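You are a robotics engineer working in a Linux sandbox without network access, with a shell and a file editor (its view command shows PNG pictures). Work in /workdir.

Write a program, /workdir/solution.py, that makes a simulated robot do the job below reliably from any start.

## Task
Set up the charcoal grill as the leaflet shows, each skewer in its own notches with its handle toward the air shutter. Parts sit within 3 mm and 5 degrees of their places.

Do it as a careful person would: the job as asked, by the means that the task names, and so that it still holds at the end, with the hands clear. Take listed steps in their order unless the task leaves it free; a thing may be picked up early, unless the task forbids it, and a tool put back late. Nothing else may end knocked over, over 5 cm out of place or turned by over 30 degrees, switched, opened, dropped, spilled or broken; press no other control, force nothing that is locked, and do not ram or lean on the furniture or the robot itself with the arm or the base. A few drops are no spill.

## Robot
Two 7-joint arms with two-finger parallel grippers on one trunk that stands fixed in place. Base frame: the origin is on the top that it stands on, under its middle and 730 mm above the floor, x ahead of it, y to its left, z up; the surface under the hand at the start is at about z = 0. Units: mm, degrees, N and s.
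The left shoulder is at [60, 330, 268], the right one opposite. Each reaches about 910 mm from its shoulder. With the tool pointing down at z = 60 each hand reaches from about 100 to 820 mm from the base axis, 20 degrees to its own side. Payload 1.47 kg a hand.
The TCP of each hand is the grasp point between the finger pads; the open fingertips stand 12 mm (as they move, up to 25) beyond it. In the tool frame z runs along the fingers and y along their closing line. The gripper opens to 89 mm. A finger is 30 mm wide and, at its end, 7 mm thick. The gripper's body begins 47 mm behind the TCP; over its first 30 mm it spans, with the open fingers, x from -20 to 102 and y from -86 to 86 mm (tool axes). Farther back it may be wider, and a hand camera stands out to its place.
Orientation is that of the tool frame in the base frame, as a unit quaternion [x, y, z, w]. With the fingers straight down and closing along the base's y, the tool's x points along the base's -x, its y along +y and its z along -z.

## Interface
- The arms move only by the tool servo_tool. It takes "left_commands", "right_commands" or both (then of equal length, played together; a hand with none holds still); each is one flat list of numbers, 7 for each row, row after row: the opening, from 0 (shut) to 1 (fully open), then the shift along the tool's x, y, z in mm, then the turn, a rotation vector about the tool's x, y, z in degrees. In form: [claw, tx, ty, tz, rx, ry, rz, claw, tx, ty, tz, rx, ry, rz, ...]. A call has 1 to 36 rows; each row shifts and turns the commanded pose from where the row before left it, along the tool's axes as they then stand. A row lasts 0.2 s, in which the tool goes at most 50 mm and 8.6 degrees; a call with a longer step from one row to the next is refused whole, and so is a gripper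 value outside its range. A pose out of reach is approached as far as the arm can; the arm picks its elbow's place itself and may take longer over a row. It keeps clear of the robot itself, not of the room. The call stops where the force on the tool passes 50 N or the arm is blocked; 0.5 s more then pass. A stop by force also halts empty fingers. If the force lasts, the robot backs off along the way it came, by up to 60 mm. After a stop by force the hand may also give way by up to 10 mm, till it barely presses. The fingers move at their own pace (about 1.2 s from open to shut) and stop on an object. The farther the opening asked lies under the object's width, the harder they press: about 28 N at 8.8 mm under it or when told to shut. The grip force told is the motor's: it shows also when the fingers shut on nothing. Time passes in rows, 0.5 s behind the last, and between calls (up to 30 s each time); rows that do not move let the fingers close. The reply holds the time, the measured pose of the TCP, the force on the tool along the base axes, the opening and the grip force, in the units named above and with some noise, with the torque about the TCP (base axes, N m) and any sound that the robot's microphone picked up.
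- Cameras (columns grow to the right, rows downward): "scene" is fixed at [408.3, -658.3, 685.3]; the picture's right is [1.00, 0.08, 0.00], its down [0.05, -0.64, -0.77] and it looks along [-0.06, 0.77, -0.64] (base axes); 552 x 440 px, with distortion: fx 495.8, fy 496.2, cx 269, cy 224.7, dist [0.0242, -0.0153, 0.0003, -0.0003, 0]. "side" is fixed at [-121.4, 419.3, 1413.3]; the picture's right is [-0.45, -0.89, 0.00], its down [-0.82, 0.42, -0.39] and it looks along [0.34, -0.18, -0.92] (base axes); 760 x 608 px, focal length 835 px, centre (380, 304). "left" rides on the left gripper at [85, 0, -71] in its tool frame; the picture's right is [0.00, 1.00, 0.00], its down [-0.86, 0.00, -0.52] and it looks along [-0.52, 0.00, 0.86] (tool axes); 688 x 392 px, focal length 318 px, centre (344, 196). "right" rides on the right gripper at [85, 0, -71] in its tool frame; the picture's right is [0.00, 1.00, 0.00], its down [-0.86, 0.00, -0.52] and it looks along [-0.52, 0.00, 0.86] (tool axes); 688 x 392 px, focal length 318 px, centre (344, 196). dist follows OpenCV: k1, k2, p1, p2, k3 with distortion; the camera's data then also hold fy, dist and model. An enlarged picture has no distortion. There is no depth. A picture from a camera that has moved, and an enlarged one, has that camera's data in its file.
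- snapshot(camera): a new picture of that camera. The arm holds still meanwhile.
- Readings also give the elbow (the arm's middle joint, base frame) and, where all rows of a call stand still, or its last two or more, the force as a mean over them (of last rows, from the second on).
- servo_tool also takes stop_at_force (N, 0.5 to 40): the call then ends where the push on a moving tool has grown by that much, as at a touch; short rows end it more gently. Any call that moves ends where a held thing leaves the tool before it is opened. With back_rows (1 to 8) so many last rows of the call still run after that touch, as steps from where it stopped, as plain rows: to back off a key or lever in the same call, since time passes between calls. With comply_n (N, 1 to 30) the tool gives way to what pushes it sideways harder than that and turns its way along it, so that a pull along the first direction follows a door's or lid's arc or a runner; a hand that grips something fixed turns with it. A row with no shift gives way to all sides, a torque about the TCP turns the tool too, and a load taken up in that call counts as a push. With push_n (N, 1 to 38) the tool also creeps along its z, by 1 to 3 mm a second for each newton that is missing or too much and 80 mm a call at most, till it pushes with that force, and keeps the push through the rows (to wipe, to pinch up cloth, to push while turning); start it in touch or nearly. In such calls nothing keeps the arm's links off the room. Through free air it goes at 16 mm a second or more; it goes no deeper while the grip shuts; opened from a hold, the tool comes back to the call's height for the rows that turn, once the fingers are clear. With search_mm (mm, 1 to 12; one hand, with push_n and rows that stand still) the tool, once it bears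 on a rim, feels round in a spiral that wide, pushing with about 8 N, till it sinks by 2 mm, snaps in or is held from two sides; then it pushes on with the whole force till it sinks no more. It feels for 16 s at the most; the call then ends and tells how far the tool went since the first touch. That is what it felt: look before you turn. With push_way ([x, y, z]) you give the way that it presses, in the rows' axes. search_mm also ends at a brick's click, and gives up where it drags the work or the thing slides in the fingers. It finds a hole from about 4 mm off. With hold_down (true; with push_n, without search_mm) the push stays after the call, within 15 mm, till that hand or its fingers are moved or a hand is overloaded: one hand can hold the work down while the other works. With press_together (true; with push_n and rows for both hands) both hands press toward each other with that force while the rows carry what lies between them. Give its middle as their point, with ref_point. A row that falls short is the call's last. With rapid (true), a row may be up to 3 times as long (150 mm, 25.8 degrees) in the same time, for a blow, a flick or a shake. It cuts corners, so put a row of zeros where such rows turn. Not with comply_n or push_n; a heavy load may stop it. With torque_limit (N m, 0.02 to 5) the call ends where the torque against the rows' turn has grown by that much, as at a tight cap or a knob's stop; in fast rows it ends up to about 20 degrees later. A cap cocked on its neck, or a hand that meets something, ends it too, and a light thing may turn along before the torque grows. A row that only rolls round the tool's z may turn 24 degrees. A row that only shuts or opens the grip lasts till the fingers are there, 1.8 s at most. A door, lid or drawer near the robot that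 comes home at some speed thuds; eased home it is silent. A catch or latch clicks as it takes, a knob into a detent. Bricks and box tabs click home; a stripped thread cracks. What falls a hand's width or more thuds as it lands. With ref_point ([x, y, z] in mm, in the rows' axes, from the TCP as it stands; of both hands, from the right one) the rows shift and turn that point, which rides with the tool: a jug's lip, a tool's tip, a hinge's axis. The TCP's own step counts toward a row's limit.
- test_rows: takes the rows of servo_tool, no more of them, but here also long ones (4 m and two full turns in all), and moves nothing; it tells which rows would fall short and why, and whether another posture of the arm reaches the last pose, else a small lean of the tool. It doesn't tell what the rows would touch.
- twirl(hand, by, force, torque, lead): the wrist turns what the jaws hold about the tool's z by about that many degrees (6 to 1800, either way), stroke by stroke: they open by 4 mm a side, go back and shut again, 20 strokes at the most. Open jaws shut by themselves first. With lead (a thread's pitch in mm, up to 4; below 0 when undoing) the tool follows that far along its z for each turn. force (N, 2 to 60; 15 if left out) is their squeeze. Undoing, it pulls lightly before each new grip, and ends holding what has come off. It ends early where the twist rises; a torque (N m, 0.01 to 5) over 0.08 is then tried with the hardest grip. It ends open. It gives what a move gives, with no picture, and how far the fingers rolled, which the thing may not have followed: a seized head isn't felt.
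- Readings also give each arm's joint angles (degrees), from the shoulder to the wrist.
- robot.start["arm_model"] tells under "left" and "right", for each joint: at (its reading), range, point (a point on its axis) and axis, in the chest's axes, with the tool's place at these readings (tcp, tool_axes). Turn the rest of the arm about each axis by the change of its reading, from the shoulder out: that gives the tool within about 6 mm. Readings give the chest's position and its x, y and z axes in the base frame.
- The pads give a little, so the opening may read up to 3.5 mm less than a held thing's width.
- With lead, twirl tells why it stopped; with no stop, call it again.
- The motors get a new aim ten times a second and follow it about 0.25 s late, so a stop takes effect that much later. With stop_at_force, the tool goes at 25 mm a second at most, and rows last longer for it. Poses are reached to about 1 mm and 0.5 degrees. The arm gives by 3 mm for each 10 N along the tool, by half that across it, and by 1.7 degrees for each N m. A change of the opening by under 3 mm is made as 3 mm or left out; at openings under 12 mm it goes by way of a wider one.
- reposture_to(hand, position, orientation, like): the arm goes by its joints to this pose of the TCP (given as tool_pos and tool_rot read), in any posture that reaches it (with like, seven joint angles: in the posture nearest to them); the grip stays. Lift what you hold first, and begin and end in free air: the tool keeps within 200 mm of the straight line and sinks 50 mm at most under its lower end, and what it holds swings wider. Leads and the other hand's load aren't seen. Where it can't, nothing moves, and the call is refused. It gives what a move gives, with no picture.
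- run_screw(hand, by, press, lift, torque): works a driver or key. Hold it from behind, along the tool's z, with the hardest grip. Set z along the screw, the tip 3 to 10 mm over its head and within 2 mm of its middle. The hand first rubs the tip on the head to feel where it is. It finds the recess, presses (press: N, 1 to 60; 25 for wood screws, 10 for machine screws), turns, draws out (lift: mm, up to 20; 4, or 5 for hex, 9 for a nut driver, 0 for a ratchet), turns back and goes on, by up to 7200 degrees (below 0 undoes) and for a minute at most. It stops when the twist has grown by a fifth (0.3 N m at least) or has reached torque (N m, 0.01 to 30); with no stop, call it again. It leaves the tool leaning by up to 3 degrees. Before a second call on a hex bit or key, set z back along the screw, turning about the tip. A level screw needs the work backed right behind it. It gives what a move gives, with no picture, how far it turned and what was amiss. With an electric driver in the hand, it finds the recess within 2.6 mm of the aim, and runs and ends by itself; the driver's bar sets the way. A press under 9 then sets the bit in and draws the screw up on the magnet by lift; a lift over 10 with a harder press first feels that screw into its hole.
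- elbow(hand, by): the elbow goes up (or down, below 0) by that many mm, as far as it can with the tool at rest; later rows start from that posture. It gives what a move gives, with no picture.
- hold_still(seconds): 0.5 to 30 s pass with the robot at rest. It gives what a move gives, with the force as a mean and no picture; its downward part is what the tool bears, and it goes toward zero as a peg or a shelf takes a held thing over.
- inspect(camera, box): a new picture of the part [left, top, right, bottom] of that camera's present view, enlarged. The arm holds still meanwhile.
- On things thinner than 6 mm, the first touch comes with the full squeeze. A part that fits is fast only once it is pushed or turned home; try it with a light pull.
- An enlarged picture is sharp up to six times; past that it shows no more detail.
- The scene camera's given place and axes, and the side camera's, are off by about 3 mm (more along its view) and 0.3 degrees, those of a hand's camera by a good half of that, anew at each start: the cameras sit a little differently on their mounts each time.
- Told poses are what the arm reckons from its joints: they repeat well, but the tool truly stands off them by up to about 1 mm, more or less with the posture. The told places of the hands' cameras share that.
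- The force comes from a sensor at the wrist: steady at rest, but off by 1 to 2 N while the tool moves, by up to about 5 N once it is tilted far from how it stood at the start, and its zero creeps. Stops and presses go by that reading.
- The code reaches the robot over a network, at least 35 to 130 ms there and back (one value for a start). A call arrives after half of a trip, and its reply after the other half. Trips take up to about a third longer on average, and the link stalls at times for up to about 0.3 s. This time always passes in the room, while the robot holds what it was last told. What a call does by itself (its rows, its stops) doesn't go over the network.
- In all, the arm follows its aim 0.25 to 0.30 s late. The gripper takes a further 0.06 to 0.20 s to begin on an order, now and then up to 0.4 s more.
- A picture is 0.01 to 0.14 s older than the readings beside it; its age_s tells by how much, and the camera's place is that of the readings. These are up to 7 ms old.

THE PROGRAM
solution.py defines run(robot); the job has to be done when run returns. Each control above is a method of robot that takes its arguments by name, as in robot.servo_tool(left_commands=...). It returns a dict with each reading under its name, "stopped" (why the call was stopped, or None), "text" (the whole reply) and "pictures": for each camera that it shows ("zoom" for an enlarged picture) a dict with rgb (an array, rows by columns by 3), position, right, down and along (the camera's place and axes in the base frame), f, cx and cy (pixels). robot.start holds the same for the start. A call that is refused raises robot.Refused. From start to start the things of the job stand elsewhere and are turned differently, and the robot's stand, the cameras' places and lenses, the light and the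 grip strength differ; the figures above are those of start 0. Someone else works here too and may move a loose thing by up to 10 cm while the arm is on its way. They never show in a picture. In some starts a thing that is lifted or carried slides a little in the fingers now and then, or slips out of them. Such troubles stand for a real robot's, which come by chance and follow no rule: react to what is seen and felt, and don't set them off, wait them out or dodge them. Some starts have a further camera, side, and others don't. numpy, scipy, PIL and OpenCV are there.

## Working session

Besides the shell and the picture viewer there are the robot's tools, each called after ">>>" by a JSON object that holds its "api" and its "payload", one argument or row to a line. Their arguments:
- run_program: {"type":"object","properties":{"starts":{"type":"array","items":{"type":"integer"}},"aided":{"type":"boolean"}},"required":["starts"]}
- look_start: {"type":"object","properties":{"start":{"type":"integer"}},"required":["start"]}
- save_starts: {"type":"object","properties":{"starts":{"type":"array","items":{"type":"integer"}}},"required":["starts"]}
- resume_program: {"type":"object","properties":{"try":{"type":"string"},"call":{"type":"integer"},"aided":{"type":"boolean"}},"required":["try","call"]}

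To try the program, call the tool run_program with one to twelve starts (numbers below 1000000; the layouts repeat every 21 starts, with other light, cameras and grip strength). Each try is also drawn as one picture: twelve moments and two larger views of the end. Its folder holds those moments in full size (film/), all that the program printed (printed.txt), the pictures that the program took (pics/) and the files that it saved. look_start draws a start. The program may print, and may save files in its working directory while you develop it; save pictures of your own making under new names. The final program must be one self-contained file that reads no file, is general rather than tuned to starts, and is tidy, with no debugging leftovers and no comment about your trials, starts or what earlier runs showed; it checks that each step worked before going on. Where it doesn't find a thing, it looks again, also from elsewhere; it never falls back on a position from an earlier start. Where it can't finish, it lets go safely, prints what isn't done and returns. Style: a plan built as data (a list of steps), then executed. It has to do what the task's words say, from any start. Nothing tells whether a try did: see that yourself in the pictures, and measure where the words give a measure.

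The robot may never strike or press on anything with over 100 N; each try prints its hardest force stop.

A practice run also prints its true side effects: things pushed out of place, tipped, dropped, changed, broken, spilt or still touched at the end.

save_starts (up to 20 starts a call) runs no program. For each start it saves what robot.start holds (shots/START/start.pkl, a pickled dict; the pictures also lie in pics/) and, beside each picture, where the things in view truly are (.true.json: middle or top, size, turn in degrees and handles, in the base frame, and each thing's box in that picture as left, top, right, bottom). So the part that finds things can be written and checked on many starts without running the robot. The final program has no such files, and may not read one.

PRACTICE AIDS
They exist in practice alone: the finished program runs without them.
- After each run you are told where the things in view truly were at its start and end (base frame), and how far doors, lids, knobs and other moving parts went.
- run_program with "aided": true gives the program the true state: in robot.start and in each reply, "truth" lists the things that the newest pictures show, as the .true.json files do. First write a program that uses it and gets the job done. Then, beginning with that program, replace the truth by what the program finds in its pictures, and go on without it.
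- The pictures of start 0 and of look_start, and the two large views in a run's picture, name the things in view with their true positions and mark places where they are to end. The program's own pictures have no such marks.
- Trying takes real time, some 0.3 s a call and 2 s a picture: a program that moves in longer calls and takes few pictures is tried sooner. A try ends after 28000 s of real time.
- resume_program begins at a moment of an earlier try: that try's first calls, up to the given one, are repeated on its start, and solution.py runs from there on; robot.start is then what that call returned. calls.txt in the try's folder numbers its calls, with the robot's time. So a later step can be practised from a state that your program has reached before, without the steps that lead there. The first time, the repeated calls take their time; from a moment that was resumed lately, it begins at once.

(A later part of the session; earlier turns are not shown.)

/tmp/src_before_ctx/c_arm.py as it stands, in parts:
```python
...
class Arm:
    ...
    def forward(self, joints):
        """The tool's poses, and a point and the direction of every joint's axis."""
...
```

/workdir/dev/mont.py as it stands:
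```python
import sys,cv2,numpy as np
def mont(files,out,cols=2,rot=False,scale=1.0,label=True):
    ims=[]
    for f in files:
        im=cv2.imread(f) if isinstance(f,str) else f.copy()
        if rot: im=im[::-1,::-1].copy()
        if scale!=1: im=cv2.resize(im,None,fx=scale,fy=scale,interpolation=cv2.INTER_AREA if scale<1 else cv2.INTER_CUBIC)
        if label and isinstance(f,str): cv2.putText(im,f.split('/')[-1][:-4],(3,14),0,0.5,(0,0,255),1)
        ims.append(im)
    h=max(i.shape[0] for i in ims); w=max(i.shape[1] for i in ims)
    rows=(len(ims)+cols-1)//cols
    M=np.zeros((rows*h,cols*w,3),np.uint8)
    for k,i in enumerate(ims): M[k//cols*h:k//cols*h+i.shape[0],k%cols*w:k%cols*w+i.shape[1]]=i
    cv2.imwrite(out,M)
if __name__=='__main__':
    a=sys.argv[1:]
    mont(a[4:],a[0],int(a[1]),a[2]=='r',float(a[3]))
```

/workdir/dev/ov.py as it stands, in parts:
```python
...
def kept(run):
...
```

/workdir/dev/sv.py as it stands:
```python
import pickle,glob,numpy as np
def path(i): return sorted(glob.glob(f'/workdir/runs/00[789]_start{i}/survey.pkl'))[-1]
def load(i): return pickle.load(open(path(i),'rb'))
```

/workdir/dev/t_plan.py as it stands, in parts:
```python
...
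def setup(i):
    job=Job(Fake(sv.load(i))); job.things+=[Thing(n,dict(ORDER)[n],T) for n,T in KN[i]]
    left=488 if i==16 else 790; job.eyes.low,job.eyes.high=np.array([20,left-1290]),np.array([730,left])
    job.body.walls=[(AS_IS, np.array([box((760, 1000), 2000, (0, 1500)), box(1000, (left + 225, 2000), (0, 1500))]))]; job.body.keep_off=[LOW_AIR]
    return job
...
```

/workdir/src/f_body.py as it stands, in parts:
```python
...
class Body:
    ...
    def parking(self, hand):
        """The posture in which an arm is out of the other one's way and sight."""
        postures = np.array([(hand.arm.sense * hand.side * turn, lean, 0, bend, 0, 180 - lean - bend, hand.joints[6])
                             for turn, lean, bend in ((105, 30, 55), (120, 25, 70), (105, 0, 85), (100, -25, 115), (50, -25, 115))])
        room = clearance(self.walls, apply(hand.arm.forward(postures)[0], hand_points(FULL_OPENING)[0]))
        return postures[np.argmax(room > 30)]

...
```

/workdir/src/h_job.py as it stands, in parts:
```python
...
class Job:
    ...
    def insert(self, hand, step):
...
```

```bash
cd /workdir; cat dev/hooks.py dev/build.py dev/ed.py dev/ov.py dev/rp.py dev/res.py dev/t_sim.py; ls runs; ls runs/030_start16
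```

```text
import pickle, time, traceback, sys
np.set_printoptions(precision=2, suppress=True, linewidth=220)
DEBUG = None
LOG = open('log.txt', 'w'); KEPT = []; STATE = dict(clock=0, truth={}, calls=0, cpu=time.process_time())
def note(*a):
    print(f"[{STATE['calls']} {STATE['clock']:.0f}s]", *[round(float(x), 2) if isinstance(x, (float, np.floating)) else x for x in a], file=LOG, flush=True)
def trace(body, control, arguments, reply):
    STATE['clock'] = reply['clock']; STATE['calls'] += 1
    if reply['stopped'] and 'stop_at_force' not in arguments: note('STOPPED', control, reply['stopped'])
    with open('replies.txt', 'a') as f: print(STATE['calls'], control, {k: (len(v) // 7, np.round(v[:7], 2).tolist()) if 'commands' in k else v for k, v in arguments.items() if k not in ('like', 'position', 'orientation')}, reply['text'].replace('\n', ' | '), file=f)
def keep(eyes, hand, picture):
    STATE['calls'] += 1
    with open('kept.pkl', 'ab') as f:
        pickle.dump(dict(call=STATE['calls'], hand=hand.name, tool=picture.tool, opening=hand.opening, mount=hand.mount, table=hand.table_colour, joints=[h.joints for h in eyes.body.hands],
                         load=hand.load and eyes.things.index(hand.load), bounds=(eyes.low,eyes.high), walls=eyes.body.walls, things=[(t.name, t.pose, t.seated) for t in eyes.things]), f)
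def landed(hand, before, goal, stopped, options):
    with open('landed.pkl', 'ab') as f: pickle.dump((STATE['calls'], hand.name, before, goal, hand.tool, stopped, options), f)
def report(thing, sureness):
    note('seen', thing.name, thing.pose[:3, 3].round(1), round(heading(thing.pose[:, 0]), 1), 'up', thing.pose[2, :3], sureness)
_run = run
def run(robot):
    try: _run(robot)
    except Exception:
        print(traceback.format_exc()[-700:]); note(traceback.format_exc())
    note('cpu', time.process_time() - STATE['cpu'])
import sys,re
parts=['a_geometry','b_shapes','c_arm','c_things','d_vision','d_search','f_body','g_scene','h_job']
s=''.join(open(f'/workdir/src/{p}.py').read() for p in parts)
if 'final' in sys.argv:
    s=''.join(l for l in s.splitlines(True) if not l.rstrip().endswith('#D'))
else:
    s+=open('/workdir/dev/hooks.py').read()
    for a in sys.argv[1:]: s+='\n'+open(a).read()
compile(s,'solution.py','exec'); open('/workdir/solution.py','w').write(s); print(len(s.splitlines()),'lines')
def sub(f,a,b,n=1):
    f='/workdir/'+('src/'+next(p for p in ('a_geometry','b_shapes','c_arm','c_things','d_vision','d_search','f_body','g_scene','h_job') if p.endswith(f))+'.py' if '/' not in f else f)
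    s=open(f).read(); assert a in s,(f,a); open(f,'w').write(s.replace(a,b,n))
def between(f,a,b,new):
    f='/workdir/src/'+next(p for p in ('a_geometry','b_shapes','c_arm','c_things','d_vision','d_search','f_body','g_scene','h_job') if p.endswith(f))+'.py'
    s=open(f).read(); i=s.index(a); j=s.index(b,i+1) if b else len(s); open(f,'w').write(s[:i]+new+s[j:])
from lib import *
import glob
KIND={n:k for n,k,_ in SCENE}
def kept(run):
    f=open(f'/workdir/runs/{run}/kept.pkl','rb'); out=[]
    while True:
        try: out.append(pickle.load(f))
        except EOFError: break
    files=sorted(x for x in glob.glob(f'/workdir/runs/{run}/pics/*.png') if not x.split('/')[-1].startswith('000'))
    files.sort(key=lambda x:int(x.split('/')[-1].split('_')[0]))
    for e,x in zip(out,files): e['file']=x
    for e in out:
        if e['table'] is None: e['table'],e['mount']=next(((o['table'],o['mount']) for o in out if o['hand']==e['hand'] and o['table'] is not None),(None,CAMERA))
    return out
def pic(e):
    rgb=cv2.imread(e['file'])[:,:,::-1].copy(); p=Picture(dict(rgb=rgb,f=317.7,cx=344,cy=196),e['tool'],e['opening'],e['mount']); p.rgb=rgb
    if e['table'] is not None: p.balance(e['table'])
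    return p
def things(e): return [Thing(n,KIND[n],T,s) for n,T,s in e['things']]
def draw(e,on=True,zoom=1):
    p=pic(e); th=things(e); im=(255*(p.rgb[:,:,::-1]/255.)**.7).astype(np.uint8)
    if zoom!=1: im=cv2.resize(im,None,fx=zoom,fy=zoom,interpolation=cv2.INTER_CUBIC)
    for t in th if on else ():
        tr=Traces(p,t.kind.shape,t.pose,solids(o for o in th if o is not t),2)
        if not len(tr.index): continue
        _,v,w=tr.nearest(.4); P=(tr.pixels+.5)*zoom-.5
        for a,n,vv in zip(P,tr.normals,v):
            tt=n[::-1]*[1,-1]*1.2; cv2.line(im,tuple(((a-tt)*16).astype(int)),tuple(((a+tt)*16).astype(int)),(0,255,0) if vv>.2 else (0,0,255),1,cv2.LINE_AA,4)
    cv2.putText(im,str(e['call']),(3,14),0,.5,(0,0,255),1); return im
if __name__=='__main__':
    ims=[]
    for a in sys.argv[1:]:
        if '_' in a: K=kept(a)
        else: ims.append(draw(min(K,key=lambda e:abs(e['call']-int(a.rstrip('n')))),not a.endswith('n')))
    mont(ims,'v/a.png',2)
import sys,re
run,a,b=sys.argv[1],int(sys.argv[2]),int(sys.argv[3])
for l in open(f'/workdir/runs/{run}/replies.txt'):
    n=int(l.split()[0])
    if a<=n<=b:
        h='left' if "'left" in l.split('}')[0] else 'right'
        g=lambda k:(re.search(h+'_'+k+r': (\[.*?\]|[-\d.]+)',l) or [0,''])[1]
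        extra=[x for x in l.split('}',1)[1].split(' | ') if not re.match(r'\s*(left_|right_|clock|chest)',x)]
        print(l.split('}')[0].replace('_commands','')[:110],g('tool_pos'),g('tool_rot'),g('ft_force'),g('moment'),g('grip_width'),' '.join(extra)[:130])
"""res.py RUN CALL TAIL : dev solution that restores the state kept at CALL and runs go(job) of TAIL"""
import sys,pickle,base64,subprocess,re
run,call,tail=sys.argv[1],int(sys.argv[2]),sys.argv[3]
f=open(f'/workdir/runs/{run}/kept.pkl','rb'); K=[]
while True:
    try: K.append(pickle.load(f))
    except EOFError: break
e=[k for k in K if k['call']<=call][-1]; print('call',e['call'])
st=pickle.load(open(f"/workdir/shots/{int(run.split('start')[1])%21}/start.pkl",'rb'))
e['arm_model']=st['arm_model']; e['cal']={k['hand']:(k['mount'],k['table']) for k in K if k['table'] is not None}
blob=base64.b64encode(pickle.dumps(e)).decode()
open('/tmp/tail.py','w').write(f'''
import base64
E=pickle.loads(base64.b64decode("{blob}"))
def _run(robot):
    class R:
        start={{**robot.hold_still(seconds=0.5),'arm_model':E['arm_model']}}
        def __getattr__(s,n): return getattr(robot,n)
    job=Job(R()); b=job.body; KIND={{n:k for n,k,*_ in SCENE}}; STATE['calls']=E['call']+1; STATE['base']=E['call']
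    job.things+=[Thing(t[0],KIND[t[0]],*t[1:]) for t in E['things']]
    job.eyes.low,job.eyes.high=E.get('bounds',(np.array([20,-500]),np.array([730,790]))); b.keep_off=[LOW_AIR]; b.walls=E.get('walls',b.walls)
    for h in b.hands:
        h.mount,h.table_colour=E['cal'][h.name]
        if h.name==E['hand'] and E['load'] is not None:
            h.load=job.things[E['load']]; h.grip=inv(h.tool)@h.load.pose; h.asked=0
            h.grasp=min(h.load.kind.grasps,key=lambda g:norm(offset(inv(g.tool),h.grip)))
    go(job,next(h for h in b.hands if h.name==E['hand']))
'''+open(tail).read())
subprocess.run(['python3','/workdir/dev/build.py','/tmp/tail.py'])
"""kinematic dry run with perfect sight: t_sim.py LAYOUT[:SEED] ... (a seed scatters the loose parts and the grill anew)"""
from t_plan import *
import lib
class Sim:
    class Refused(Exception): pass
    def __init__(s,job): s.job=job; s.start=job.body.robot.start; s.q={h.name:h.joints.copy() for h in job.body.hands}; s.w={h.name:88.8 for h in job.body.hands}; s.T={h.name:h.tool for h in job.body.hands}; s.n=0; s.worst=[99,99,99]
    def reply(s):
        r={'stopped':None}; s.n+=1
        for n in s.q: r.update({n+'_tool_pos':s.T[n][:3,3],n+'_tool_rot':Rotation.from_matrix(s.T[n][:3,:3]).as_quat(),n+'_joint angles':s.q[n],n+'_grip_width':s.w[n],n+'_grip_force':20,n+'_ft_force':[0,0,0],n+'_moment':[0,0,0]})
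        return r
    def hold_still(s,seconds): return s.reply()
    def reposture_to(s,hand,position,orientation,like):
        s.q[hand]=np.array(like); s.T[hand]=frame(position,*Rotation.from_quat(orientation).as_matrix().T); return s.reply()
    def servo_tool(s,**k):
        h=next(h for h in s.job.body.hands if h.name+'_commands' in k); n=h.name; rows=np.reshape(k[n+'_commands'],(-1,7)); T=s.T[n]
        for r in rows: T=T@nudge(r[1:])
        q,st=h.arm.solve(T,s.q[n])
        if st[0]<np.inf: s.q[n]=q[0]; s.T[n]=T
        s.w[n]=max(rows[-1,0]*88.8,s.width if rows[-1,0]<.3 else 0) if not h.load else h.grasp.width
        return s.reply()
class Pic:
    def __init__(s,h): s.pose=h.tool@CAMERA
def scatter(job,seed):
    rng=np.random.default_rng(seed); lo,hi=job.eyes.low,job.eyes.high
    for t in [job.grill]+[t for t in job.things if t.kind.grasps]:
        if t is not job.grill and rng.random()<.4: continue
        for _ in range(500):
            if t is job.grill: T=pose([*rng.uniform(-60,60,2),0])@t.pose@pose(z=rng.uniform(-8,8))
            else: T=pose([rng.uniform(130,660),rng.uniform(max(lo[1]+100,-600),min(hi[1]-100,620)),0],z=rng.uniform(0,360))@t.kind.rests[0]
            ob=solids(o for o in job.things if o is not t)+[TRUNK]+[h.arm.column for h in job.body.hands]
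            if clearance(ob,apply(T,t.kind.shape.points)[None])[0]>20 and (t is job.grill or T[0,3]<job.things[1].pose[0,3] or abs(T[1,3]-job.things[1].pose[1,3])>260): t.pose=T; break
def dry(a):
    i,*seed=map(int,a.split(':')); job=setup(i); sim=Sim(job); job.body.robot=sim; e=job.eyes; out=[]; t0=time.time()
    if seed: scatter(job,seed[0])
    lib.note=lambda *a: out.append(a); lib.print=lambda *a: out.append(('T',a[0]))
    e.picture=Pic; e.review=lambda p:None; e.check=lambda t,p,d=2:(t.pose,.3 if p else 0,1); e.seek=lambda t,p,w,l=0:bool(p); job.see_load=lambda h,p:None; job.astray=lambda s,p:False
    take=job.take
    def tk(h,t,g): sim.width=g.width; take(h,t,g)
    job.take=tk; sim.width=0
    e.overview=lambda h:[]; e.sightings=lambda *a:[]
    job.carry_out(PLAN)
    st=[f'{b[1][:4]}' for b,o in zip(out,out[1:]) if o[0]=='stage']; tr=Counter(o[1] for o in out if o[0]=='T')
    sys.stdout.write(f'{a} done {len(job.parts)} calls {sim.n} staged {st} {dict(tr)} {time.time()-t0:.0f}s\n'); sys.stdout.flush(); return job
if __name__=='__main__':
    for a in sys.argv[1:]: dry(a)
003_start0
004_start0
005_start9
006_start9
007_start0
007_start9
008_start1
008_start10
008_start11
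008_start2
008_start3
008_start4
008_start5
008_start6
008_start7
008_start8
009_start12
009_start13
009_start14
009_start15
009_start16
009_start17
009_start18
009_start19
009_start20
010_start0
010_start3
011_start0
012_start0
013_start0
013_start3
014_start3
015_start3
016_start0
016_start11
016_start12
016_start16
017_start12
018_start12
019_start12
020_start12
021_start12
022_start12
023_start0
024_start12
025_start12
026_start12
027_start12
028_start12
029_start11
030_start11
030_start12
030_start16
030_start9
calls.txt
film
film.png
kept.pkl
log.txt
pics
printed.txt
replies.txt
solution.py
```

```bash
cd /workdir; cat runs/030_start16/log.txt; cat runs/030_start16/calls.txt | cut -c1-250 | tail -30; cat dev/t_plan.py dev/lib.py
```

```text
[45 72s] seen grill [ 296.  -177.8   -0.1] -94.6 up [-0.    0.01  1.  ] 0.29
[45 72s] seen leaflet [539.3  88.7   4.5] -92.1 up [-0.    0.87  0.5 ] 0.3
[45 72s] seen rail holder [375.3 149.8  -0.4] 90.2 up [-0. -0.  1.] 0.38
[45 72s] seen shutter stand [ 446.3 -385.1   -0.2] 90.2 up [-0. -0.  1.] 0.31
[45 72s] seen plate [ 295.5 -460.3   -0.2] 89.8 up [0. 0. 1.] 0.23
[45 72s] seen grate [153.8 144.6  -0.1] 164.7 up [ 0.01 -0.01  1.  ] 0.34
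[45 72s] seen pepper skewer [ 265.6 -596.2   17.8] -135.2 up [ 0.   -0.07  1.  ] 0.24
[45 72s] seen chicken skewer [ 162.1 -448.7   13.9] -96.7 up [-0. -0.  1.] 0.18
[45 72s] seen meatball skewer [ 258.5 -370.2   22.3] 90.1 up [0.   0.01 1.  ] 0.23
[45 72s] seen rail [469.7  27.1  -2.1] 88.1 up [ 0.   -0.02  1.  ] 0.23
[45 72s] seen rail [ 129.9 -160.8   -4.2] 96.4 up [-0.    0.01  1.  ] 0.15
[45 72s] seen charcoal stick [ 629.3 -301.5   14. ] 171.0 up [0.   0.01 1.  ] 0.29
[45 72s] seen charcoal stick [ 500.  -523.8   12.7] 48.6 up [0. 0. 1.] 0.24
[45 72s] seen air shutter [ 560.7 -169.1    2.9] -52.2 up [0.   0.96 0.29] 0.3
[56 120s] seen rail [ 132.  -159.5    0.1] 96.6 up [0.   0.01 1.  ] 0.21
[60 126s] STOPPED reposture_to stopped (left hand): the force on the tool passed its limit at 115 N (the readings are from after the stop); the commanded pose is now the measured one
[60 126s] cpu 49.37
31 50.4 s reposture_to
32 51.6 s hold_still
33 51.7 s snapshot
34 53.2 s reposture_to
35 54.7 s reposture_to
36 56.0 s hold_still
37 56.0 s snapshot
38 59.5 s reposture_to
39 62.2 s reposture_to
40 63.5 s hold_still
41 63.5 s snapshot
42 67.2 s reposture_to
43 70.9 s reposture_to
44 72.2 s hold_still
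45 72.2 s snapshot
46 104.7 s reposture_to
47 106.3 s reposture_to
48 108.0 s reposture_to
49 111.3 s reposture_to
50 113.3 s reposture_to
51 115.2 s reposture_to
52 116.5 s hold_still
53 116.5 s snapshot
54 118.4 s reposture_to
55 119.7 s hold_still
56 119.7 s snapshot
57 122.4 s reposture_to
58 124.0 s reposture_to
59 125.4 s reposture_to
60 126.5 s reposture_to
from t_find import *
class Fake:
    class Refused(Exception): pass
    def __init__(s,d): s.start=d['start']
KN=pickle.load(open('dev/known.pkl','rb'))
def setup(i):
    job=Job(Fake(sv.load(i))); job.things+=[Thing(n,dict(ORDER)[n],T) for n,T in KN[i]]
    left=488 if i==16 else 790; job.eyes.low,job.eyes.high=np.array([20,left-1290]),np.array([730,left])
    job.body.walls=[(AS_IS, np.array([box((760, 1000), 2000, (0, 1500)), box(1000, (left + 225, 2000), (0, 1500))]))]; job.body.keep_off=[LOW_AIR]
    return job
def why(job,th,T):
    b=job.body
    for h in b.hands:
        rows=[]
        for k,g in enumerate(th.kind.grasps):
            q,st=h.arm.solve(T@g.tool); o=b.other(h)
            if st[0]==np.inf: continue
            obs={'table':[TABLE],'trunk':[TRUNK],'col':[h.arm.column,o.arm.column],'wall':b.walls,**{t.name:solids([t]) for t in job.things if t is not th}}
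            P,r=hand_points(round(g.opening)); _,B,s=h.arm.link_spheres(q)
            f={n:clearance(ob,apply((T@g.tool)[None],P),r)[0] for n,ob in obs.items()}; l={n:clearance(ob,B,s)[0] for n,ob in obs.items() if n!='col'}
            ff,ll,_=b.gaps(h,q,g.opening,b.parking(o),[th])
            rows.append((-min(ff[0],ll[0]),h.name,k,st.round(1),ff.round(),ll.round(),{n:round(float(v)) for n,v in f.items() if v<2},{n:round(float(v)) for n,v in l.items() if v<0}))
        for r in sorted(rows,key=lambda r:r[0])[:2]: print('    ',*r[1:])
for i in map(int,sys.argv[1:]) if __name__=='__main__' else ():
    job=setup(i)
    out=[]; lib.note=lambda *a: out.append(a); t0=time.time(); s=f'{i:2d} '
    for step in PLAN:
        th=next(t for t in job.things if t.kind is step.kind and not t.seated)
        try:
            for k in range(3):
                out.clear(); h,g,goal=job.choose(th,step)
                if goal is None: break
                th.pose=goal; s+=f'(stage {out[-1][1][0]}{out[-1][2]} {out[0][6]:.0f}->{out[-1][-1]:.1f} {goal[0,3]:.0f},{goal[1,3]:.0f})'
            s+=f'{th.name[:4]} {h.name[0]}{out[0][3]} {out[0][6]:.1f} | '
        except Trouble as e:
            s+=f'{th.name[:4]} FAIL | '; pk=out[0][8].min()==np.inf; print(i,th.name,'pick' if pk else 'put',th.pose[:3,3],round(heading(th.pose[:,0]))); why(job,th,th.pose if pk else raised(job.grill.pose@step.place,step.drop))
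        th.pose=job.grill.pose@step.place; th.seated=True
    if 'FAIL' not in s and ('stage' in s or os.environ.get('ALL')): print(s,f'{time.time()-t0:.0f}s',flush=True)
import sys,os; sys.path.insert(0,'/workdir/dev')
for _f in ('a_geometry','b_shapes','c_arm','c_things','d_vision','d_search','f_body','g_scene','h_job'):
    _p=f'/workdir/src/{_f}.py'
    if os.path.exists(_p): exec(compile(open(_p).read(),_p,'exec'))
import sv,pickle,time
from mont import mont
np.set_printoptions(precision=2,suppress=True,linewidth=200)
DEBUG=None
def note(*a): print(*a)
def trace(*a): pass
def landed(*a): pass
def keep(*a): pass
def report(t,s): print('seen',t.name,t.pose[:3,3],round(heading(t.pose[:,0]),1),round(s,2))
def pictures(d,mounts=None,tags=None):
    out=[]
    for h in ('left','right'):
        ps=[]
        for e in d['log']:
            if e['hand']==h and (tags is None or e['tag'] in tags or e['tag']=='overview'):
                p=Picture(e['shot'],e['tool'],e['opening'],mounts[h] if mounts else CAMERA); p.tag=e['tag']; p.hand=h; p.rgb=e['shot']['rgb']; p.truth=e['truth'] or []; p.opening=e['opening']; ps.append(p)
        t=table_colour([p for p in ps if p.tag=='overview'])
        for p in ps: p.balance(t)
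        out+=[p for p in ps if tags is None or p.tag in tags]
    return out
def overlay(p,items,zoom=1,screens=(),crop=None,fingers=True):
    im=(255*(p.rgb[:,:,::-1]/255.)**.7).astype(np.uint8)
    if zoom!=1: im=cv2.resize(im,None,fx=zoom,fy=zoom,interpolation=cv2.INTER_CUBIC)
    allp=[]
    for shape,T in items:
        t=Traces(p,shape,T,screens,2)
        if not len(t.index): continue
        e,v,w=t.nearest(.4); P=(t.pixels+.5)*zoom-.5; allp.append(P)
        for a,n,vv in zip(P,t.normals,v):
            tt=n[::-1]*[1,-1]*1.2*zoom**.5; cv2.line(im,tuple(((a-tt)*16).astype(int)),tuple(((a+tt)*16).astype(int)),(0,255,0) if vv>.2 else (0,0,255),1,cv2.LINE_AA,4)
    if crop and allp:
        c=(np.vstack(allp).min(0)+np.vstack(allp).max(0))/2; w,h=crop
        x=int(np.clip(c[0]-w/2,0,max(0,im.shape[1]-w))); y=int(np.clip(c[1]-h/2,0,max(0,im.shape[0]-h))); im=im[y:y+h,x:x+w]
    return im
def geofit(make,par,free,groups,rounds,sig,fingers=True,prior=3.):
    """groups: [T, pictures, screens]; each group's pose is free within sig (base axes about its origin). Schur per group."""
    par0=dict(par); T0=[g[0].copy() for g in groups]; mv=[np.zeros(6) for g in groups]; sig=np.array(sig,float)
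    for tol in rounds:
        S=make(par); D=[]
        for k in free:
            for h in (.01,-.01,.001,-.001):
                s=make({**par,k:par[k]+h})
                if s.edges.shape==S.edges.shape and np.abs(s.edges-S.edges).max()<.2: break
            else: s=S; print('stuck',k)
            D.append((s.edges-S.edges)/h)
        n=len(free); H=np.eye(n)/prior**2; b=-np.array([par[k]-par0[k] for k in free])/prior**2; keep=[]; Q=[]
        for gi,(T,pics,scr) in enumerate(groups):
            Hg=np.zeros((n+6,n+6)); bg=np.zeros(n+6); about=pose(T0[gi][:3,3]) if len(sig)==6 else T0[gi]
            for p in pics:
                t=Traces(p,S,T,scr,max(2,2*tol))
                if not len(t.index): continue
                e,v,w=t.nearest(tol); sl=t.sides@T[:3,:3]; E=S.edges[t.index]; Pl=apply(inv(T),t.points)
                o=(unit(Pl-E[:,:3])*sl).sum(1)
                J=np.c_[np.array([(d[t.index,:3]*sl).sum(1)+d[t.index,12]*o for d in D]).reshape(n,len(e)).T,t.rates(about)]
                Hg+=J.T@(w[:,None]*J); bg+=J.T@(w*e); Q.append(v.mean())
            A=inv(Hg[n:,n:]+np.diag(sig[:6]**-2.)); r=bg[n:]-mv[gi]/sig[:6]**2; B=Hg[:n,n:]
            H+=Hg[:n,:n]-B@A@B.T; b+=bg[:n]-B@A@r; keep.append((A,B,r,about))
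        x=np.linalg.solve(H,b) if n else np.zeros(0)
        for k,d in zip(free,x): par[k]+=d
        for gi,(A,B,r,about) in enumerate(keep):
            mv[gi]+=A@(r-B.T@x); groups[gi][0]=about@nudge(mv[gi])@inv(about)@T0[gi]
    if n: print(' '.join(f'{k}={par[k]:.2f}({s:.2f})' for k,s in zip(free,np.sqrt(np.diag(inv(H))))))
    print('quality',np.mean(Q).round(3),'moved mean',np.mean(mv,0),'sd',np.std(mv,0))
```

```bash
cd /workdir; for n in 46 47 48 49 50 51 54 57 58 59 60; do grep "^$n " runs/030_start16/replies.txt | sed 's/|/\n/g' | grep -E "^[0-9]+ |left_tool_pos|left_joint|right_joint|left_ft|stopped|elbow" | tr '\n' '|' | cut -c1-520; echo; done; cat > /tmp/t1.py <<'E'
import sys; sys.path.insert(0,'/workdir/dev')
from ov import *
from t_plan import setup
K=kept('030_start16'); e=K[-1]; print(e['bounds'],e['walls'],e['joints'])
job=setup(16); b=job.body; b.walls=e['walls']; h=b.hands[0]
for hh,q in zip(b.hands,e['joints']): hh.joints=q
print(b.parking(h), h.arm.forward(b.parking(h))[0][0][:3,3])
E
dev/py /tmp/t1.py
```

```text
46 reposture_to {'hand': 'right'} clock: 104.7 | left_tool_pos: [279.7, 592.3, 386.6] | left_ft_force: [0.3, -0.1, 0.3] | left_joint angles: [-46.3, -25.0, -2.8, 114.9, -1.1, 90.1, -146.7] | left_elbow: [5.0, 277.1, 556.0] | right_joint angles: [-15.7, 3.0, -0.9, 83.5, 11.1, 111.6, -147.7] | right_elbow: [124.9, -349.1, 558.1] |

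47 reposture_to {'hand': 'right'} clock: 106.3 | left_tool_pos: [280.2, 591.8, 386.6] | left_ft_force: [0.1, -0.1, 0.4] | left_joint angles: [-46.3, -25.0, -2.7, 114.9, -1.1, 90.1, -146.6] | left_elbow: [5.0, 277.1, 556.0] | right_joint angles: [-61.9, 16.7, 0.8, 69.0, 5.8, 103.6, -147.9] | right_elbow: [124.0, -447.9, 534.1] |

48 reposture_to {'hand': 'right'} clock: 108.0 | left_tool_pos: [280.1, 592.0, 386.5] | left_ft_force: [0.2, -0.1, 0.4] | left_joint angles: [-46.2, -25.0, -2.8, 115.0, -1.1, 90.1, -146.7] | left_elbow: [5.0, 277.1, 556.0] | right_joint angles: [-104.6, 29.8, -0.9, 55.3, 0.4, 95.0, -148.4] | right_elbow: [11.1, -515.0, 495.8] |

49 reposture_to {'hand': 'left'} clock: 111.3 | left_tool_pos: [463.3, 240.3, 402.4] | left_ft_force: [0.3, 0.0, 0.4] | left_joint angles: [8.0, -11.7, 1.6, 101.0, 4.8, 90.0, -25.3] | left_elbow: [52.1, 330.1, 566.2] | right_joint angles: [-104.5, 30.0, -0.9, 54.9, 0.5, 95.2, -148.3] | right_elbow: [10.9, -515.9, 496.0] |

50 reposture_to {'hand': 'left'} clock: 113.3 | left_tool_pos: [392.6, 13.1, 297.0] | left_ft_force: [0.2, -0.2, 0.5] | left_joint angles: [38.1, -4.7, 2.0, 111.3, 7.7, 72.6, 34.7] | left_elbow: [81.0, 311.0, 564.0] | right_joint angles: [-104.6, 30.0, -0.9, 54.9, 0.5, 95.2, -148.3] | right_elbow: [10.9, -515.9, 496.0] |

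51 reposture_to {'hand': 'left'} clock: 115.2 | left_tool_pos: [191.8, -125.2, 189.1] | left_ft_force: [0.1, -0.2, 0.3] | left_joint angles: [51.3, 2.3, 19.2, 121.7, 9.8, 55.0, 94.9] | left_elbow: [85.0, 271.0, 559.0] | right_joint angles: [-104.5, 30.0, -0.9, 54.9, 0.5, 95.2, -148.3] | right_elbow: [10.9, -515.9, 496.0] |

54 reposture_to {'hand': 'left'} clock: 118.4 | left_tool_pos: [191.9, -196.6, 189.7] | left_ft_force: [0.1, -0.5, 0.3] | left_joint angles: [72.0, 20.9, 1.7, 95.1, 6.0, 70.7, 41.3] | left_elbow: [106.0, 182.9, 523.0] | right_joint angles: [-104.5, 30.0, -0.9, 54.9, 0.5, 95.2, -148.3] | right_elbow: [10.9, -515.9, 496.0] |

57 reposture_to {'hand': 'left'} clock: 122.4 | left_tool_pos: [396.9, 134.2, 313.3] | left_ft_force: [0.5, -0.8, 0.7] | left_joint angles: [26.6, -14.7, 1.7, 117.6, 3.3, 80.3, 41.0] | left_elbow: [37.9, 339.0, 565.0] | right_joint angles: [-104.5, 29.9, -0.9, 55.1, 0.5, 95.1, -148.3] | right_elbow: [11.0, -515.1, 495.9] |

58 reposture_to {'hand': 'left'} clock: 124.0 | left_tool_pos: [278.1, 395.0, 327.2] | left_ft_force: [0.0, -0.1, 0.5] | left_joint angles: [-16.7, -50.2, 0.1, 140.2, 0.1, 89.9, 41.4] | left_elbow: [-123.9, 275.1, 495.9] | right_joint angles: [-104.5, 29.8, -0.9, 55.2, 0.5, 95.1, -148.3] | right_elbow: [11.0, -515.1, 495.9] |

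59 reposture_to {'hand': 'left'} clock: 125.4 | left_tool_pos: [301.8, 581.5, 398.8] | left_ft_force: [0.3, 0.0, 0.3] | left_joint angles: [-44.7, -23.1, -1.1, 111.3, -0.4, 91.9, 41.9] | left_elbow: [11.9, 284.0, 558.0] | right_joint angles: [-104.5, 29.8, -0.9, 55.2, 0.5, 95.1, -148.2] | right_elbow: [11.0, -515.1, 495.9] |

60 reposture_to {'hand': 'left'} clock: 126.5 | left_tool_pos: [288.6, 633.5, 408.5] | left_ft_force: [-1.9, -7.0, 1.4] | left_joint angles: [-51.5, -17.7, -0.9, 105.4, -0.8, 91.4, 42.1] | left_elbow: [35.0, 300.0, 563.0] | right_joint angles: [-104.5, 29.8, -0.9, 55.2, 0.5, 95.1, -148.3] | right_elbow: [11.0, -515.1, 495.9] | stopped (left hand): the force on the tool passed its limit at 115 N (the readings are from after the stop); the commanded pose is now the measured one|

(array([  20., -802.]), array([730., 478.])) [(array([[1., 0., 0., 0.],
       [0., 1., 0., 0.],
       [0., 0., 1., 0.],
       [0., 0., 0., 1.]]), array([[ 880. ,    0. ,  750. ,  120. , 2000. ,  750. ,    0. ],
       [   0. , 1356.5,  750. , 1000. ,  643.5,  750. ,    0. ]]))] [array([72. , 20.8,  1.7, 95.2,  6. , 70.6, 41.4]), array([-104.5,   30. ,   -0.9,   54.9,    0.5,   95.2, -148.3])]
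[-105.    30.     0.    55.     0.    95.    41.4] [-96.04 911.87 355.97]
```

```bash
cd /workdir; tail -n 60 runs/030_start11/log.txt | cut -c1-200; cat runs/030_start11/printed.txt
```

```text
[83 166s] TROUBLE the air shutter slipped out of the fingers
[92 179s] seen air shutter [487.9 124.   -1.3] 17.9 up [-0.    0.96  0.29] 0.19
[92 179s] choose air shutter left 0 0 cost inf pick [12.2 11.2] put [inf 0.8]
[92 179s] stage right 23 [602.     9.89   1.4 ] 22.46
[100 196s] from above [ 0. -0.  0.  0. -0. -0.]
[104 205s] before grasp [ 0.93  0.01  0.29  0.1  -0.11 -0.02] 0.1
[106 208s] at grasp [ 0.38  0.79  0.07 -0.28  0.29  0.13]
[109 212s] squeeze [20.5, 20.6] 64.0
[112 215s] in hand [1.19 0.33 0.2 ] 0.2 0.21 [ 0.1 -0.2 -1.3]
[119 235s] laid [ 0.06 -1.75 -0.9   0.21 -0.    0.02]
[135 263s] seen air shutter [604.2   9.2   1.3] -150.0 up [0.   0.96 0.29] 0.17
[135 263s] choose air shutter right 0 0 cost 1.6 pick [1.3 0.3] put [inf 0.8]
[145 281s] seen air shutter [604.3   9.    1.2] -150.0 up [0.   0.96 0.29] 0.11
[145 281s] from above [-0. -0.  0.  0.  0.  0.]
[149 290s] before grasp [ 0.98  0.32 -0.1   0.19  0.24 -0.07] 0.04
[149 290s] TROUBLE the air shutter has been moved
[165 316s] seen air shutter [604.4   9.5   0.6] -151.5 up [0.01 0.96 0.28] 0.19
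[165 316s] choose air shutter right 0 0 cost 6.7 pick [1.8 1.7] put [inf 2.8]
[175 335s] seen air shutter [604.4   9.5   0.8] -151.5 up [0.01 0.96 0.28] 0.11
[175 335s] from above [-0. -0.  0. -0.  0. -0.]
[179 344s] before grasp [-0.01  0.7  -0.11  0.57  0.01  0.01] 0.03
[179 344s] TROUBLE the air shutter has been moved
[195 370s] seen air shutter [603.2   8.   -0.7] -151.0 up [0.01 0.96 0.29] 0.19
[195 370s] choose air shutter right 0 0 cost 11.3 pick [2.1 3.1] put [inf 4.8]
[205 386s] seen air shutter [603.    7.9  -0.6] -151.2 up [0.01 0.96 0.28] 0.12
[205 386s] from above [ 0.  0. -0.  0. -0.  0.]
[209 394s] before grasp [ 1.1   1.27 -0.38  0.84  0.26 -0.11] 0.03
[209 394s] TROUBLE the air shutter has been moved
[225 420s] seen air shutter [604.    9.1  -0.4] -151.4 up [0.01 0.96 0.28] 0.19
[225 420s] choose air shutter right 0 0 cost 16.1 pick [2.7 4.6] put [inf 6.8]
[235 441s] seen air shutter [603.9   9.2  -0.2] -151.5 up [0.01 0.96 0.27] 0.1
[235 441s] from above [0. 0. 0. 0. 0. 0.]
[239 450s] before grasp [ 0.1   1.26 -0.63  0.66  0.02 -0.02] 0.03
[239 450s] TROUBLE the air shutter has been moved
[255 477s] seen air shutter [602.3   8.   -0.1] -151.6 up [0.01 0.96 0.27] 0.19
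[255 477s] choose air shutter right 12 0 cost 30.4 pick [3.3 6.2] put [inf 8.8]
[255 477s] stage left 2 [558.   166.11   1.4 ] 21.76
[259 486s] from above [-0.  0. -0. -0.  0.  0.]
[263 494s] before grasp [ 0.71  1.14 -0.45  0.82  0.31 -0.08] 0.05
[263 494s] TROUBLE the air shutter has been moved
[272 506s] seen air shutter [557.6  85.4  -2.1] 32.4 up [0.01 0.96 0.29] 0.25
[272 506s] choose air shutter right 12 0 cost 30.4 pick [5. 7.] put [inf 8.8]
[272 506s] stage left 2 [558.   166.11   1.4 ] 25.5
[276 512s] from above [ 0.  0.  0.  0. -0. -0.]
[280 520s] before grasp [ 1.03 -0.17  0.29  0.25  0.4  -0.09] 0.05
[280 520s] TROUBLE the air shutter has been moved
[289 533s] seen air shutter [557.7  85.4  -2. ] 32.2 up [0.01 0.96 0.28] 0.14
[295 541s] seen air shutter [602.    7.7  -2.4] -153.7 up [-0.01  0.96  0.3 ] 0.22
[295 541s] choose air shutter right 0 0 cost 20.3 pick [6.4 7.1] put [inf 8.8]
[305 562s] seen air shutter [602.    7.9  -2.4] -153.6 up [-0.01  0.96  0.29] 0.14
[305 562s] from above [ 0. -0.  0.  0.  0.  0.]
[309 572s] before grasp [ 0.11  0.52 -0.52  0.07  0.02 -0.13] 0.02
[309 572s] TROUBLE the air shutter has been moved
[326 601s] seen air shutter [557.1  87.3  -0.9] 27.9 up [0.01 0.96 0.29] 0.16
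[326 601s] choose air shutter right 0 0 cost 23.1 pick [5.9 7.2] put [ inf 10.8]
[336 622s] seen air shutter [557.2  87.4  -1. ] 27.9 up [0.01 0.96 0.29] 0.13
[336 622s] from above [ 0. -0.  0. -0. -0. -0.]
[340 631s] before grasp [-0.02  0.47 -0.36  0.16  0.   -0.03] 0.02
[340 631s] TROUBLE the air shutter has been moved
[343 636s] cpu 89.92
air shutter into its guides: the air shutter slipped out of the fingers
air shutter into its guides: the air shutter has been moved
air shutter into its guides: the air shutter has been moved
air shutter into its guides: the air shutter has been moved
air shutter into its guides: the air shutter has been moved
air shutter into its guides: the air shutter has been moved
air shutter into its guides: the air shutter has been moved
air shutter into its guides: the air shutter has been moved
air shutter into its guides: the air shutter has been moved
Not done: air shutter into its guides; grate onto the ledges; first charcoal stick onto the grate; second charcoal stick onto the grate; back rail into its brackets; front rail into its brackets; chicken skewer into the left notches; pepper skewer into the middle notches; meatball skewer into the right notches
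```

```bash
cd /workdir; grep -n "" runs/030_start11/log.txt | sed -n 14,50p | cut -c1-200; cat runs/030_start9/printed.txt; grep -n "seen rail \[" runs/030_start9/log.txt | cut -c1-200 | head -40
```

```text
14:[46 76s] seen air shutter [482.2 103.5   3.4] 132.4 up [0.   0.96 0.3 ] 0.46
15:[56 121s] seen grill [272.1 236.2   0.4] 92.2 up [-0. -0.  1.] 0.31
16:[62 131s] seen air shutter [482.9 102.3   2.2] 132.3 up [-0.    0.95  0.3 ] 0.41
17:[62 131s] choose air shutter left 0 0 cost inf pick [ 0.1 10. ] put [inf 0.8]
18:[62 131s] stage left 1 [558.   166.11   1.4 ] 1.35
19:[66 139s] from above [ 0.29 -0.2   0.43  0.32 -0.04  0.04]
20:[70 147s] before grasp [-0.12 -0.15 -0.23 -0.08  0.16 -0.15] 0.28
21:[72 151s] at grasp [-0.03  0.09  0.86  0.13 -0.18 -0.  ]
22:[75 155s] squeeze [20.6, 20.2] 64.0
23:[78 158s] in hand [ 0.26  0.1  -0.39] 0.24 0.24 [-0.4 -0.3 -1.1]
24:[81 164s] STOPPED reposture_to stopped (left hand): the held thing left the tool; the commanded pose is now the measured one
25:[83 166s] squeeze [17.2, 17.4] 0.0
26:[83 166s] TROUBLE the air shutter slipped out of the fingers
27:[92 179s] seen air shutter [487.9 124.   -1.3] 17.9 up [-0.    0.96  0.29] 0.19
28:[92 179s] choose air shutter left 0 0 cost inf pick [12.2 11.2] put [inf 0.8]
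29:[92 179s] stage right 23 [602.     9.89   1.4 ] 22.46
30:[100 196s] from above [ 0. -0.  0.  0. -0. -0.]
31:[104 205s] before grasp [ 0.93  0.01  0.29  0.1  -0.11 -0.02] 0.1
32:[106 208s] at grasp [ 0.38  0.79  0.07 -0.28  0.29  0.13]
33:[109 212s] squeeze [20.5, 20.6] 64.0
34:[112 215s] in hand [1.19 0.33 0.2 ] 0.2 0.21 [ 0.1 -0.2 -1.3]
35:[119 235s] laid [ 0.06 -1.75 -0.9   0.21 -0.    0.02]
36:[135 263s] seen air shutter [604.2   9.2   1.3] -150.0 up [0.   0.96 0.29] 0.17
37:[135 263s] choose air shutter right 0 0 cost 1.6 pick [1.3 0.3] put [inf 0.8]
38:[145 281s] seen air shutter [604.3   9.    1.2] -150.0 up [0.   0.96 0.29] 0.11
39:[145 281s] from above [-0. -0.  0.  0.  0.  0.]
40:[149 290s] before grasp [ 0.98  0.32 -0.1   0.19  0.24 -0.07] 0.04
41:[149 290s] TROUBLE the air shutter has been moved
42:[165 316s] seen air shutter [604.4   9.5   0.6] -151.5 up [0.01 0.96 0.28] 0.19
43:[165 316s] choose air shutter right 0 0 cost 6.7 pick [1.8 1.7] put [inf 2.8]
44:[175 335s] seen air shutter [604.4   9.5   0.8] -151.5 up [0.01 0.96 0.28] 0.11
45:[175 335s] from above [-0. -0.  0. -0.  0. -0.]
46:[179 344s] before grasp [-0.01  0.7  -0.11  0.57  0.01  0.01] 0.03
47:[179 344s] TROUBLE the air shutter has been moved
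48:[195 370s] seen air shutter [603.2   8.   -0.7] -151.0 up [0.01 0.96 0.29] 0.19
49:[195 370s] choose air shutter right 0 0 cost 11.3 pick [2.1 3.1] put [inf 4.8]
50:[205 386s] seen air shutter [603.    7.9  -0.6] -151.2 up [0.01 0.96 0.28] 0.12
air shutter into its guides: the air shutter slipped out of the fingers
air shutter into its guides: the air shutter has slid in the fingers
first charcoal stick onto the grate: the charcoal stick has slid in the fingers
second charcoal stick onto the grate: the charcoal stick slipped out of the fingers
front rail into its brackets: the rail is not to be seen
front rail into its brackets: the rail is not to be seen
front rail into its brackets: the rail is not to be seen
front rail into its brackets: the rail is not to be seen
front rail into its brackets: the rail is not to be seen
front rail into its brackets: the rail is not to be seen
front rail into its brackets: the rail is not to be seen
front rail into its brackets: the rail is not to be seen
front rail into its brackets: the rail is not to be seen
front rail into its brackets: the rail is not to be seen
Not done: front rail into its brackets; chicken skewer into the left notches; pepper skewer into the middle notches; meatball skewer into the right notches
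10:[47 78s] seen rail [339.1 422.9  11.1] 100.9 up [ 0. -0.  1.] 0.32
11:[47 78s] seen rail [ 718.8 -369.3    3.4] 89.8 up [-0. -0.  1.] 0.11
15:[49 111s] seen rail [ 718.8 -369.3    3.4] 89.8 up [-0. -0.  1.] 0
16:[49 111s] seen rail [ 718.8 -369.3    3.4] 89.8 up [-0. -0.  1.] 0
17:[98 194s] seen rail [ 718.8 -369.3    3.4] 89.8 up [-0. -0.  1.] 0.14
18:[98 194s] seen rail [ 719.6 -369.     3.3] 90.0 up [-0.   -0.01  1.  ] 0
19:[101 206s] seen rail [720.1   1.2   1.3] 90.3 up [-0. -0.  1.] 0
20:[101 206s] seen rail [ 720.7 -161.5    1.3] 90.1 up [ 0.   -0.01  1.  ] 0
21:[111 221s] seen rail [ 305.7 -167.2   16.9] 106.9 up [-0.  0.  1.] 0.1
114:[440 789s] seen rail [ 718.8 -369.3    3.4] 89.8 up [-0. -0.  1.] 0.1
131:[491 869s] seen rail [339.1 423.    8.5] 101.0 up [-0. -0.  1.] 0.33
149:[539 948s] seen rail [ 718.8 -369.3    3.4] 89.8 up [-0. -0.  1.] 0.13
150:[546 960s] seen rail [ 718.8 -369.3    3.4] 89.8 up [-0. -0.  1.] 0.08
151:[594 1041s] seen rail [ 718.8 -369.3    3.4] 89.8 up [-0. -0.  1.] 0.15
152:[601 1060s] seen rail [ 719.6 -369.3    3.5] 89.8 up [-0. -0.  1.] 0.14
153:[611 1076s] seen rail [115.2 540.8   3. ] 90.0 up [0. 0. 1.] 0.13
154:[622 1094s] seen rail [ 307.4 -166.2    4.3] 106.5 up [-0. -0.  1.] 0.07
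155:[632 1110s] seen rail [114.5 606.5   1.9] 90.3 up [-0.  0.  1.] 0.09
157:[642 1131s] seen rail [ 718.8 -369.3    3.4] 89.8 up [-0. -0.  1.] 0.14
158:[649 1143s] seen rail [ 718.8 -369.3    3.4] 89.8 up [-0. -0.  1.] 0.09
159:[697 1222s] seen rail [ 718.8 -369.3    3.4] 89.8 up [-0. -0.  1.] 0.11
160:[704 1240s] seen rail [ 720.8 -293.     1.8] 90.4 up [-0. -0.  1.] 0.13
161:[711 1253s] seen rail [ 720.4 -369.3    3.6] 90.4 up [-0. -0.  1.] 0.12
162:[717 1262s] seen rail [ 312.1 -189.8   17.9] 106.9 up [0. 0. 1.] 0.11
163:[728 1279s] seen rail [115.5 541.3   2.2] 90.0 up [0. 0. 1.] 0.14
165:[739 1300s] seen rail [ 718.8 -369.3    3.4] 89.8 up [-0. -0.  1.] 0.13
166:[746 1311s] seen rail [ 718.8 -369.3    3.4] 89.8 up [-0. -0.  1.] 0.08
167:[794 1392s] seen rail [ 718.8 -369.3    3.4] 89.8 up [-0. -0.  1.] 0.15
168:[801 1410s] seen rail [ 720.1 -362.4    2.5] 89.8 up [-0. -0.  1.] 0.12
169:[807 1419s] seen rail [ 311.9 -189.    17.4] 106.9 up [-0.    0.01  1.  ] 0.09
170:[820 1440s] seen rail [719.5   2.1   1.5] 90.9 up [ 0. -0.  1.] 0.08
171:[833 1468s] seen rail [ 719.8 -294.6    2. ] 90.3 up [-0. -0.  1.] 0.15
173:[840 1481s] seen rail [ 718.8 -369.3    3.4] 89.8 up [-0. -0.  1.] 0.15
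174:[847 1492s] seen rail [ 718.8 -369.3    3.4] 89.8 up [-0. -0.  1.] 0.08
175:[895 1573s] seen rail [ 718.8 -369.3    3.4] 89.8 up [-0. -0.  1.] 0.15
176:[906 1596s] seen rail [115.1 540.6   2.4] 90.1 up [-0.  0.  1.] 0.15
177:[917 1618s] seen rail [ 719.7 -369.3    3.5] 89.9 up [-0. -0.  1.] 0.13
178:[923 1626s] seen rail [ 319.  -205.1    3. ] 106.6 up [-0. -0.  1.] 0.08
179:[929 1633s] seen rail [ 300.2 -137.6    6.5] 106.8 up [ 0. -0.  1.] 0.12
181:[936 1648s] seen rail [ 718.8 -369.3    3.4] 89.8 up [-0. -0.  1.] 0.13
```

```bash
cd /workdir; dev/py dev/ov.py 030_start11 89n 92 132n 135 145 149 149n 272; cp v/a.png v/a1.png; cat shots/9/pics/000_scene.true.json 2>/dev/null | head -c 2500; ls shots/9 shots/9/pics
```

```text
{"time_s": 0.0, "things": [{"name": "clay table grill", "centre": [281.0, 180.0, 62.0], "size": [300.0, 172.0, 123.0], "yaw": -1.0, "tilt": 0, "foot_top_z": [0.0, 123.0], "box": [184, 168, 344, 307]}, {"name": "iron fire grate", "centre": [210.0, 492.0, 16.0], "size": [230.0, 95.0, 32.0], "yaw": 92.0, "tilt": 0, "foot_top_z": [0.0, 32.0], "box": [321, 292, 436, 415]}, {"name": "air shutter", "centre": [145.0, 26.0, 4.0], "size": [64.0, 26.0, 92.0], "yaw": 44.0, "tilt": 73, "foot_top_z": [-21.0, 30.0], "box": [262, 153, 303, 181]}, {"name": "notched rail", "centre": [339.0, 423.0, 20.0], "size": [250.0, 6.0, 24.0], "yaw": -79.0, "tilt": 0, "foot_top_z": [8.0, 32.0], "box": [257, 299, 350, 402]}, {"name": "charcoal stick", "centre": [430.0, -325.0, 13.0], "size": [84.0, 26.0, 26.0], "yaw": -56.0, "tilt": 0, "foot_top_z": [0.0, 26.0], "box": [98, 111, 131, 132]}, {"name": "notched rail", "centre": [115.0, 541.0, 12.0], "size": [250.0, 6.0, 24.0], "yaw": -90.0, "tilt": 0, "foot_top_z": [0.0, 24.0], "box": [390, 290, 482, 405]}, {"name": "charcoal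 stick", "centre": [460.0, 45.0, 13.0], "size": [84.0, 26.0, 26.0], "yaw": 29.0, "tilt": 0, "foot_top_z": [0.0, 26.0], "box": [145, 214, 178, 249]}, {"name": "chicken skewer", "centre": [288.0, -273.0, 21.0], "size": [25.0, 172.0, 25.0], "yaw": -139.0, "tilt": 0, "foot_top_z": [9.0, 34.0], "box": [143, 102, 183, 120]}, {"name": "pepper skewer", "centre": [587.0, -39.0, 13.0], "size": [25.0, 172.0, 25.0], "yaw": 78.0, "tilt": 0, "foot_top_z": [0.0, 25.0], "box": [53, 216, 133, 239]}, {"name": "meatball skewer", "centre": [208.0, -134.0, 21.0], "size": [25.0, 172.0, 25.0], "yaw": -73.0, "tilt": 0, "foot_top_z": [9.0, 34.0], "box": [201, 117, 252, 155]}, {"name": "shutter stand", "centre": [395.0, -85.0, 20.0], "size": [80.0, 70.0, 40.0], "yaw": -90.0, "tilt": 0, "foot_top_z": [0.0, 40.0], "box": [143, 156, 187, 201]}, {"name": "skewer plate", "centre": [241.0, -194.0, 5.0], "size": [210.0, 140.0, 9.0], "yaw": -73.0, "tilt": 0, "foot_top_z": [0.0, 9.0], "box": [157, 116, 253, 167]}, {"name": "leaflet", "centre": [583.0, 304.0, 133.0], "size": [420.0, 193.0, 265.0], "yaw": -91.0, "tilt": 0, "foot_top_z": [0.0, 265.0], "box": [51, 211, 253, 453]}, {"name": "rail holder", "centre": [363.0, 428.0, 9.0], "size": [250.0, 90.0, 17.0], "yaw": -79.0, "tilt": 0, "foot_top_z": [0.0, 17.0], "box": [231, 297, 355, 427]}]}shots/9:
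pics
start.pkl

shots/9/pics:
000_left.json
000_left.png
000_left.true.json
000_right.json
000_right.png
000_right.true.json
000_scene.json
000_scene.png
000_scene.true.json
000_side.json
000_side.png
000_side.true.json
```

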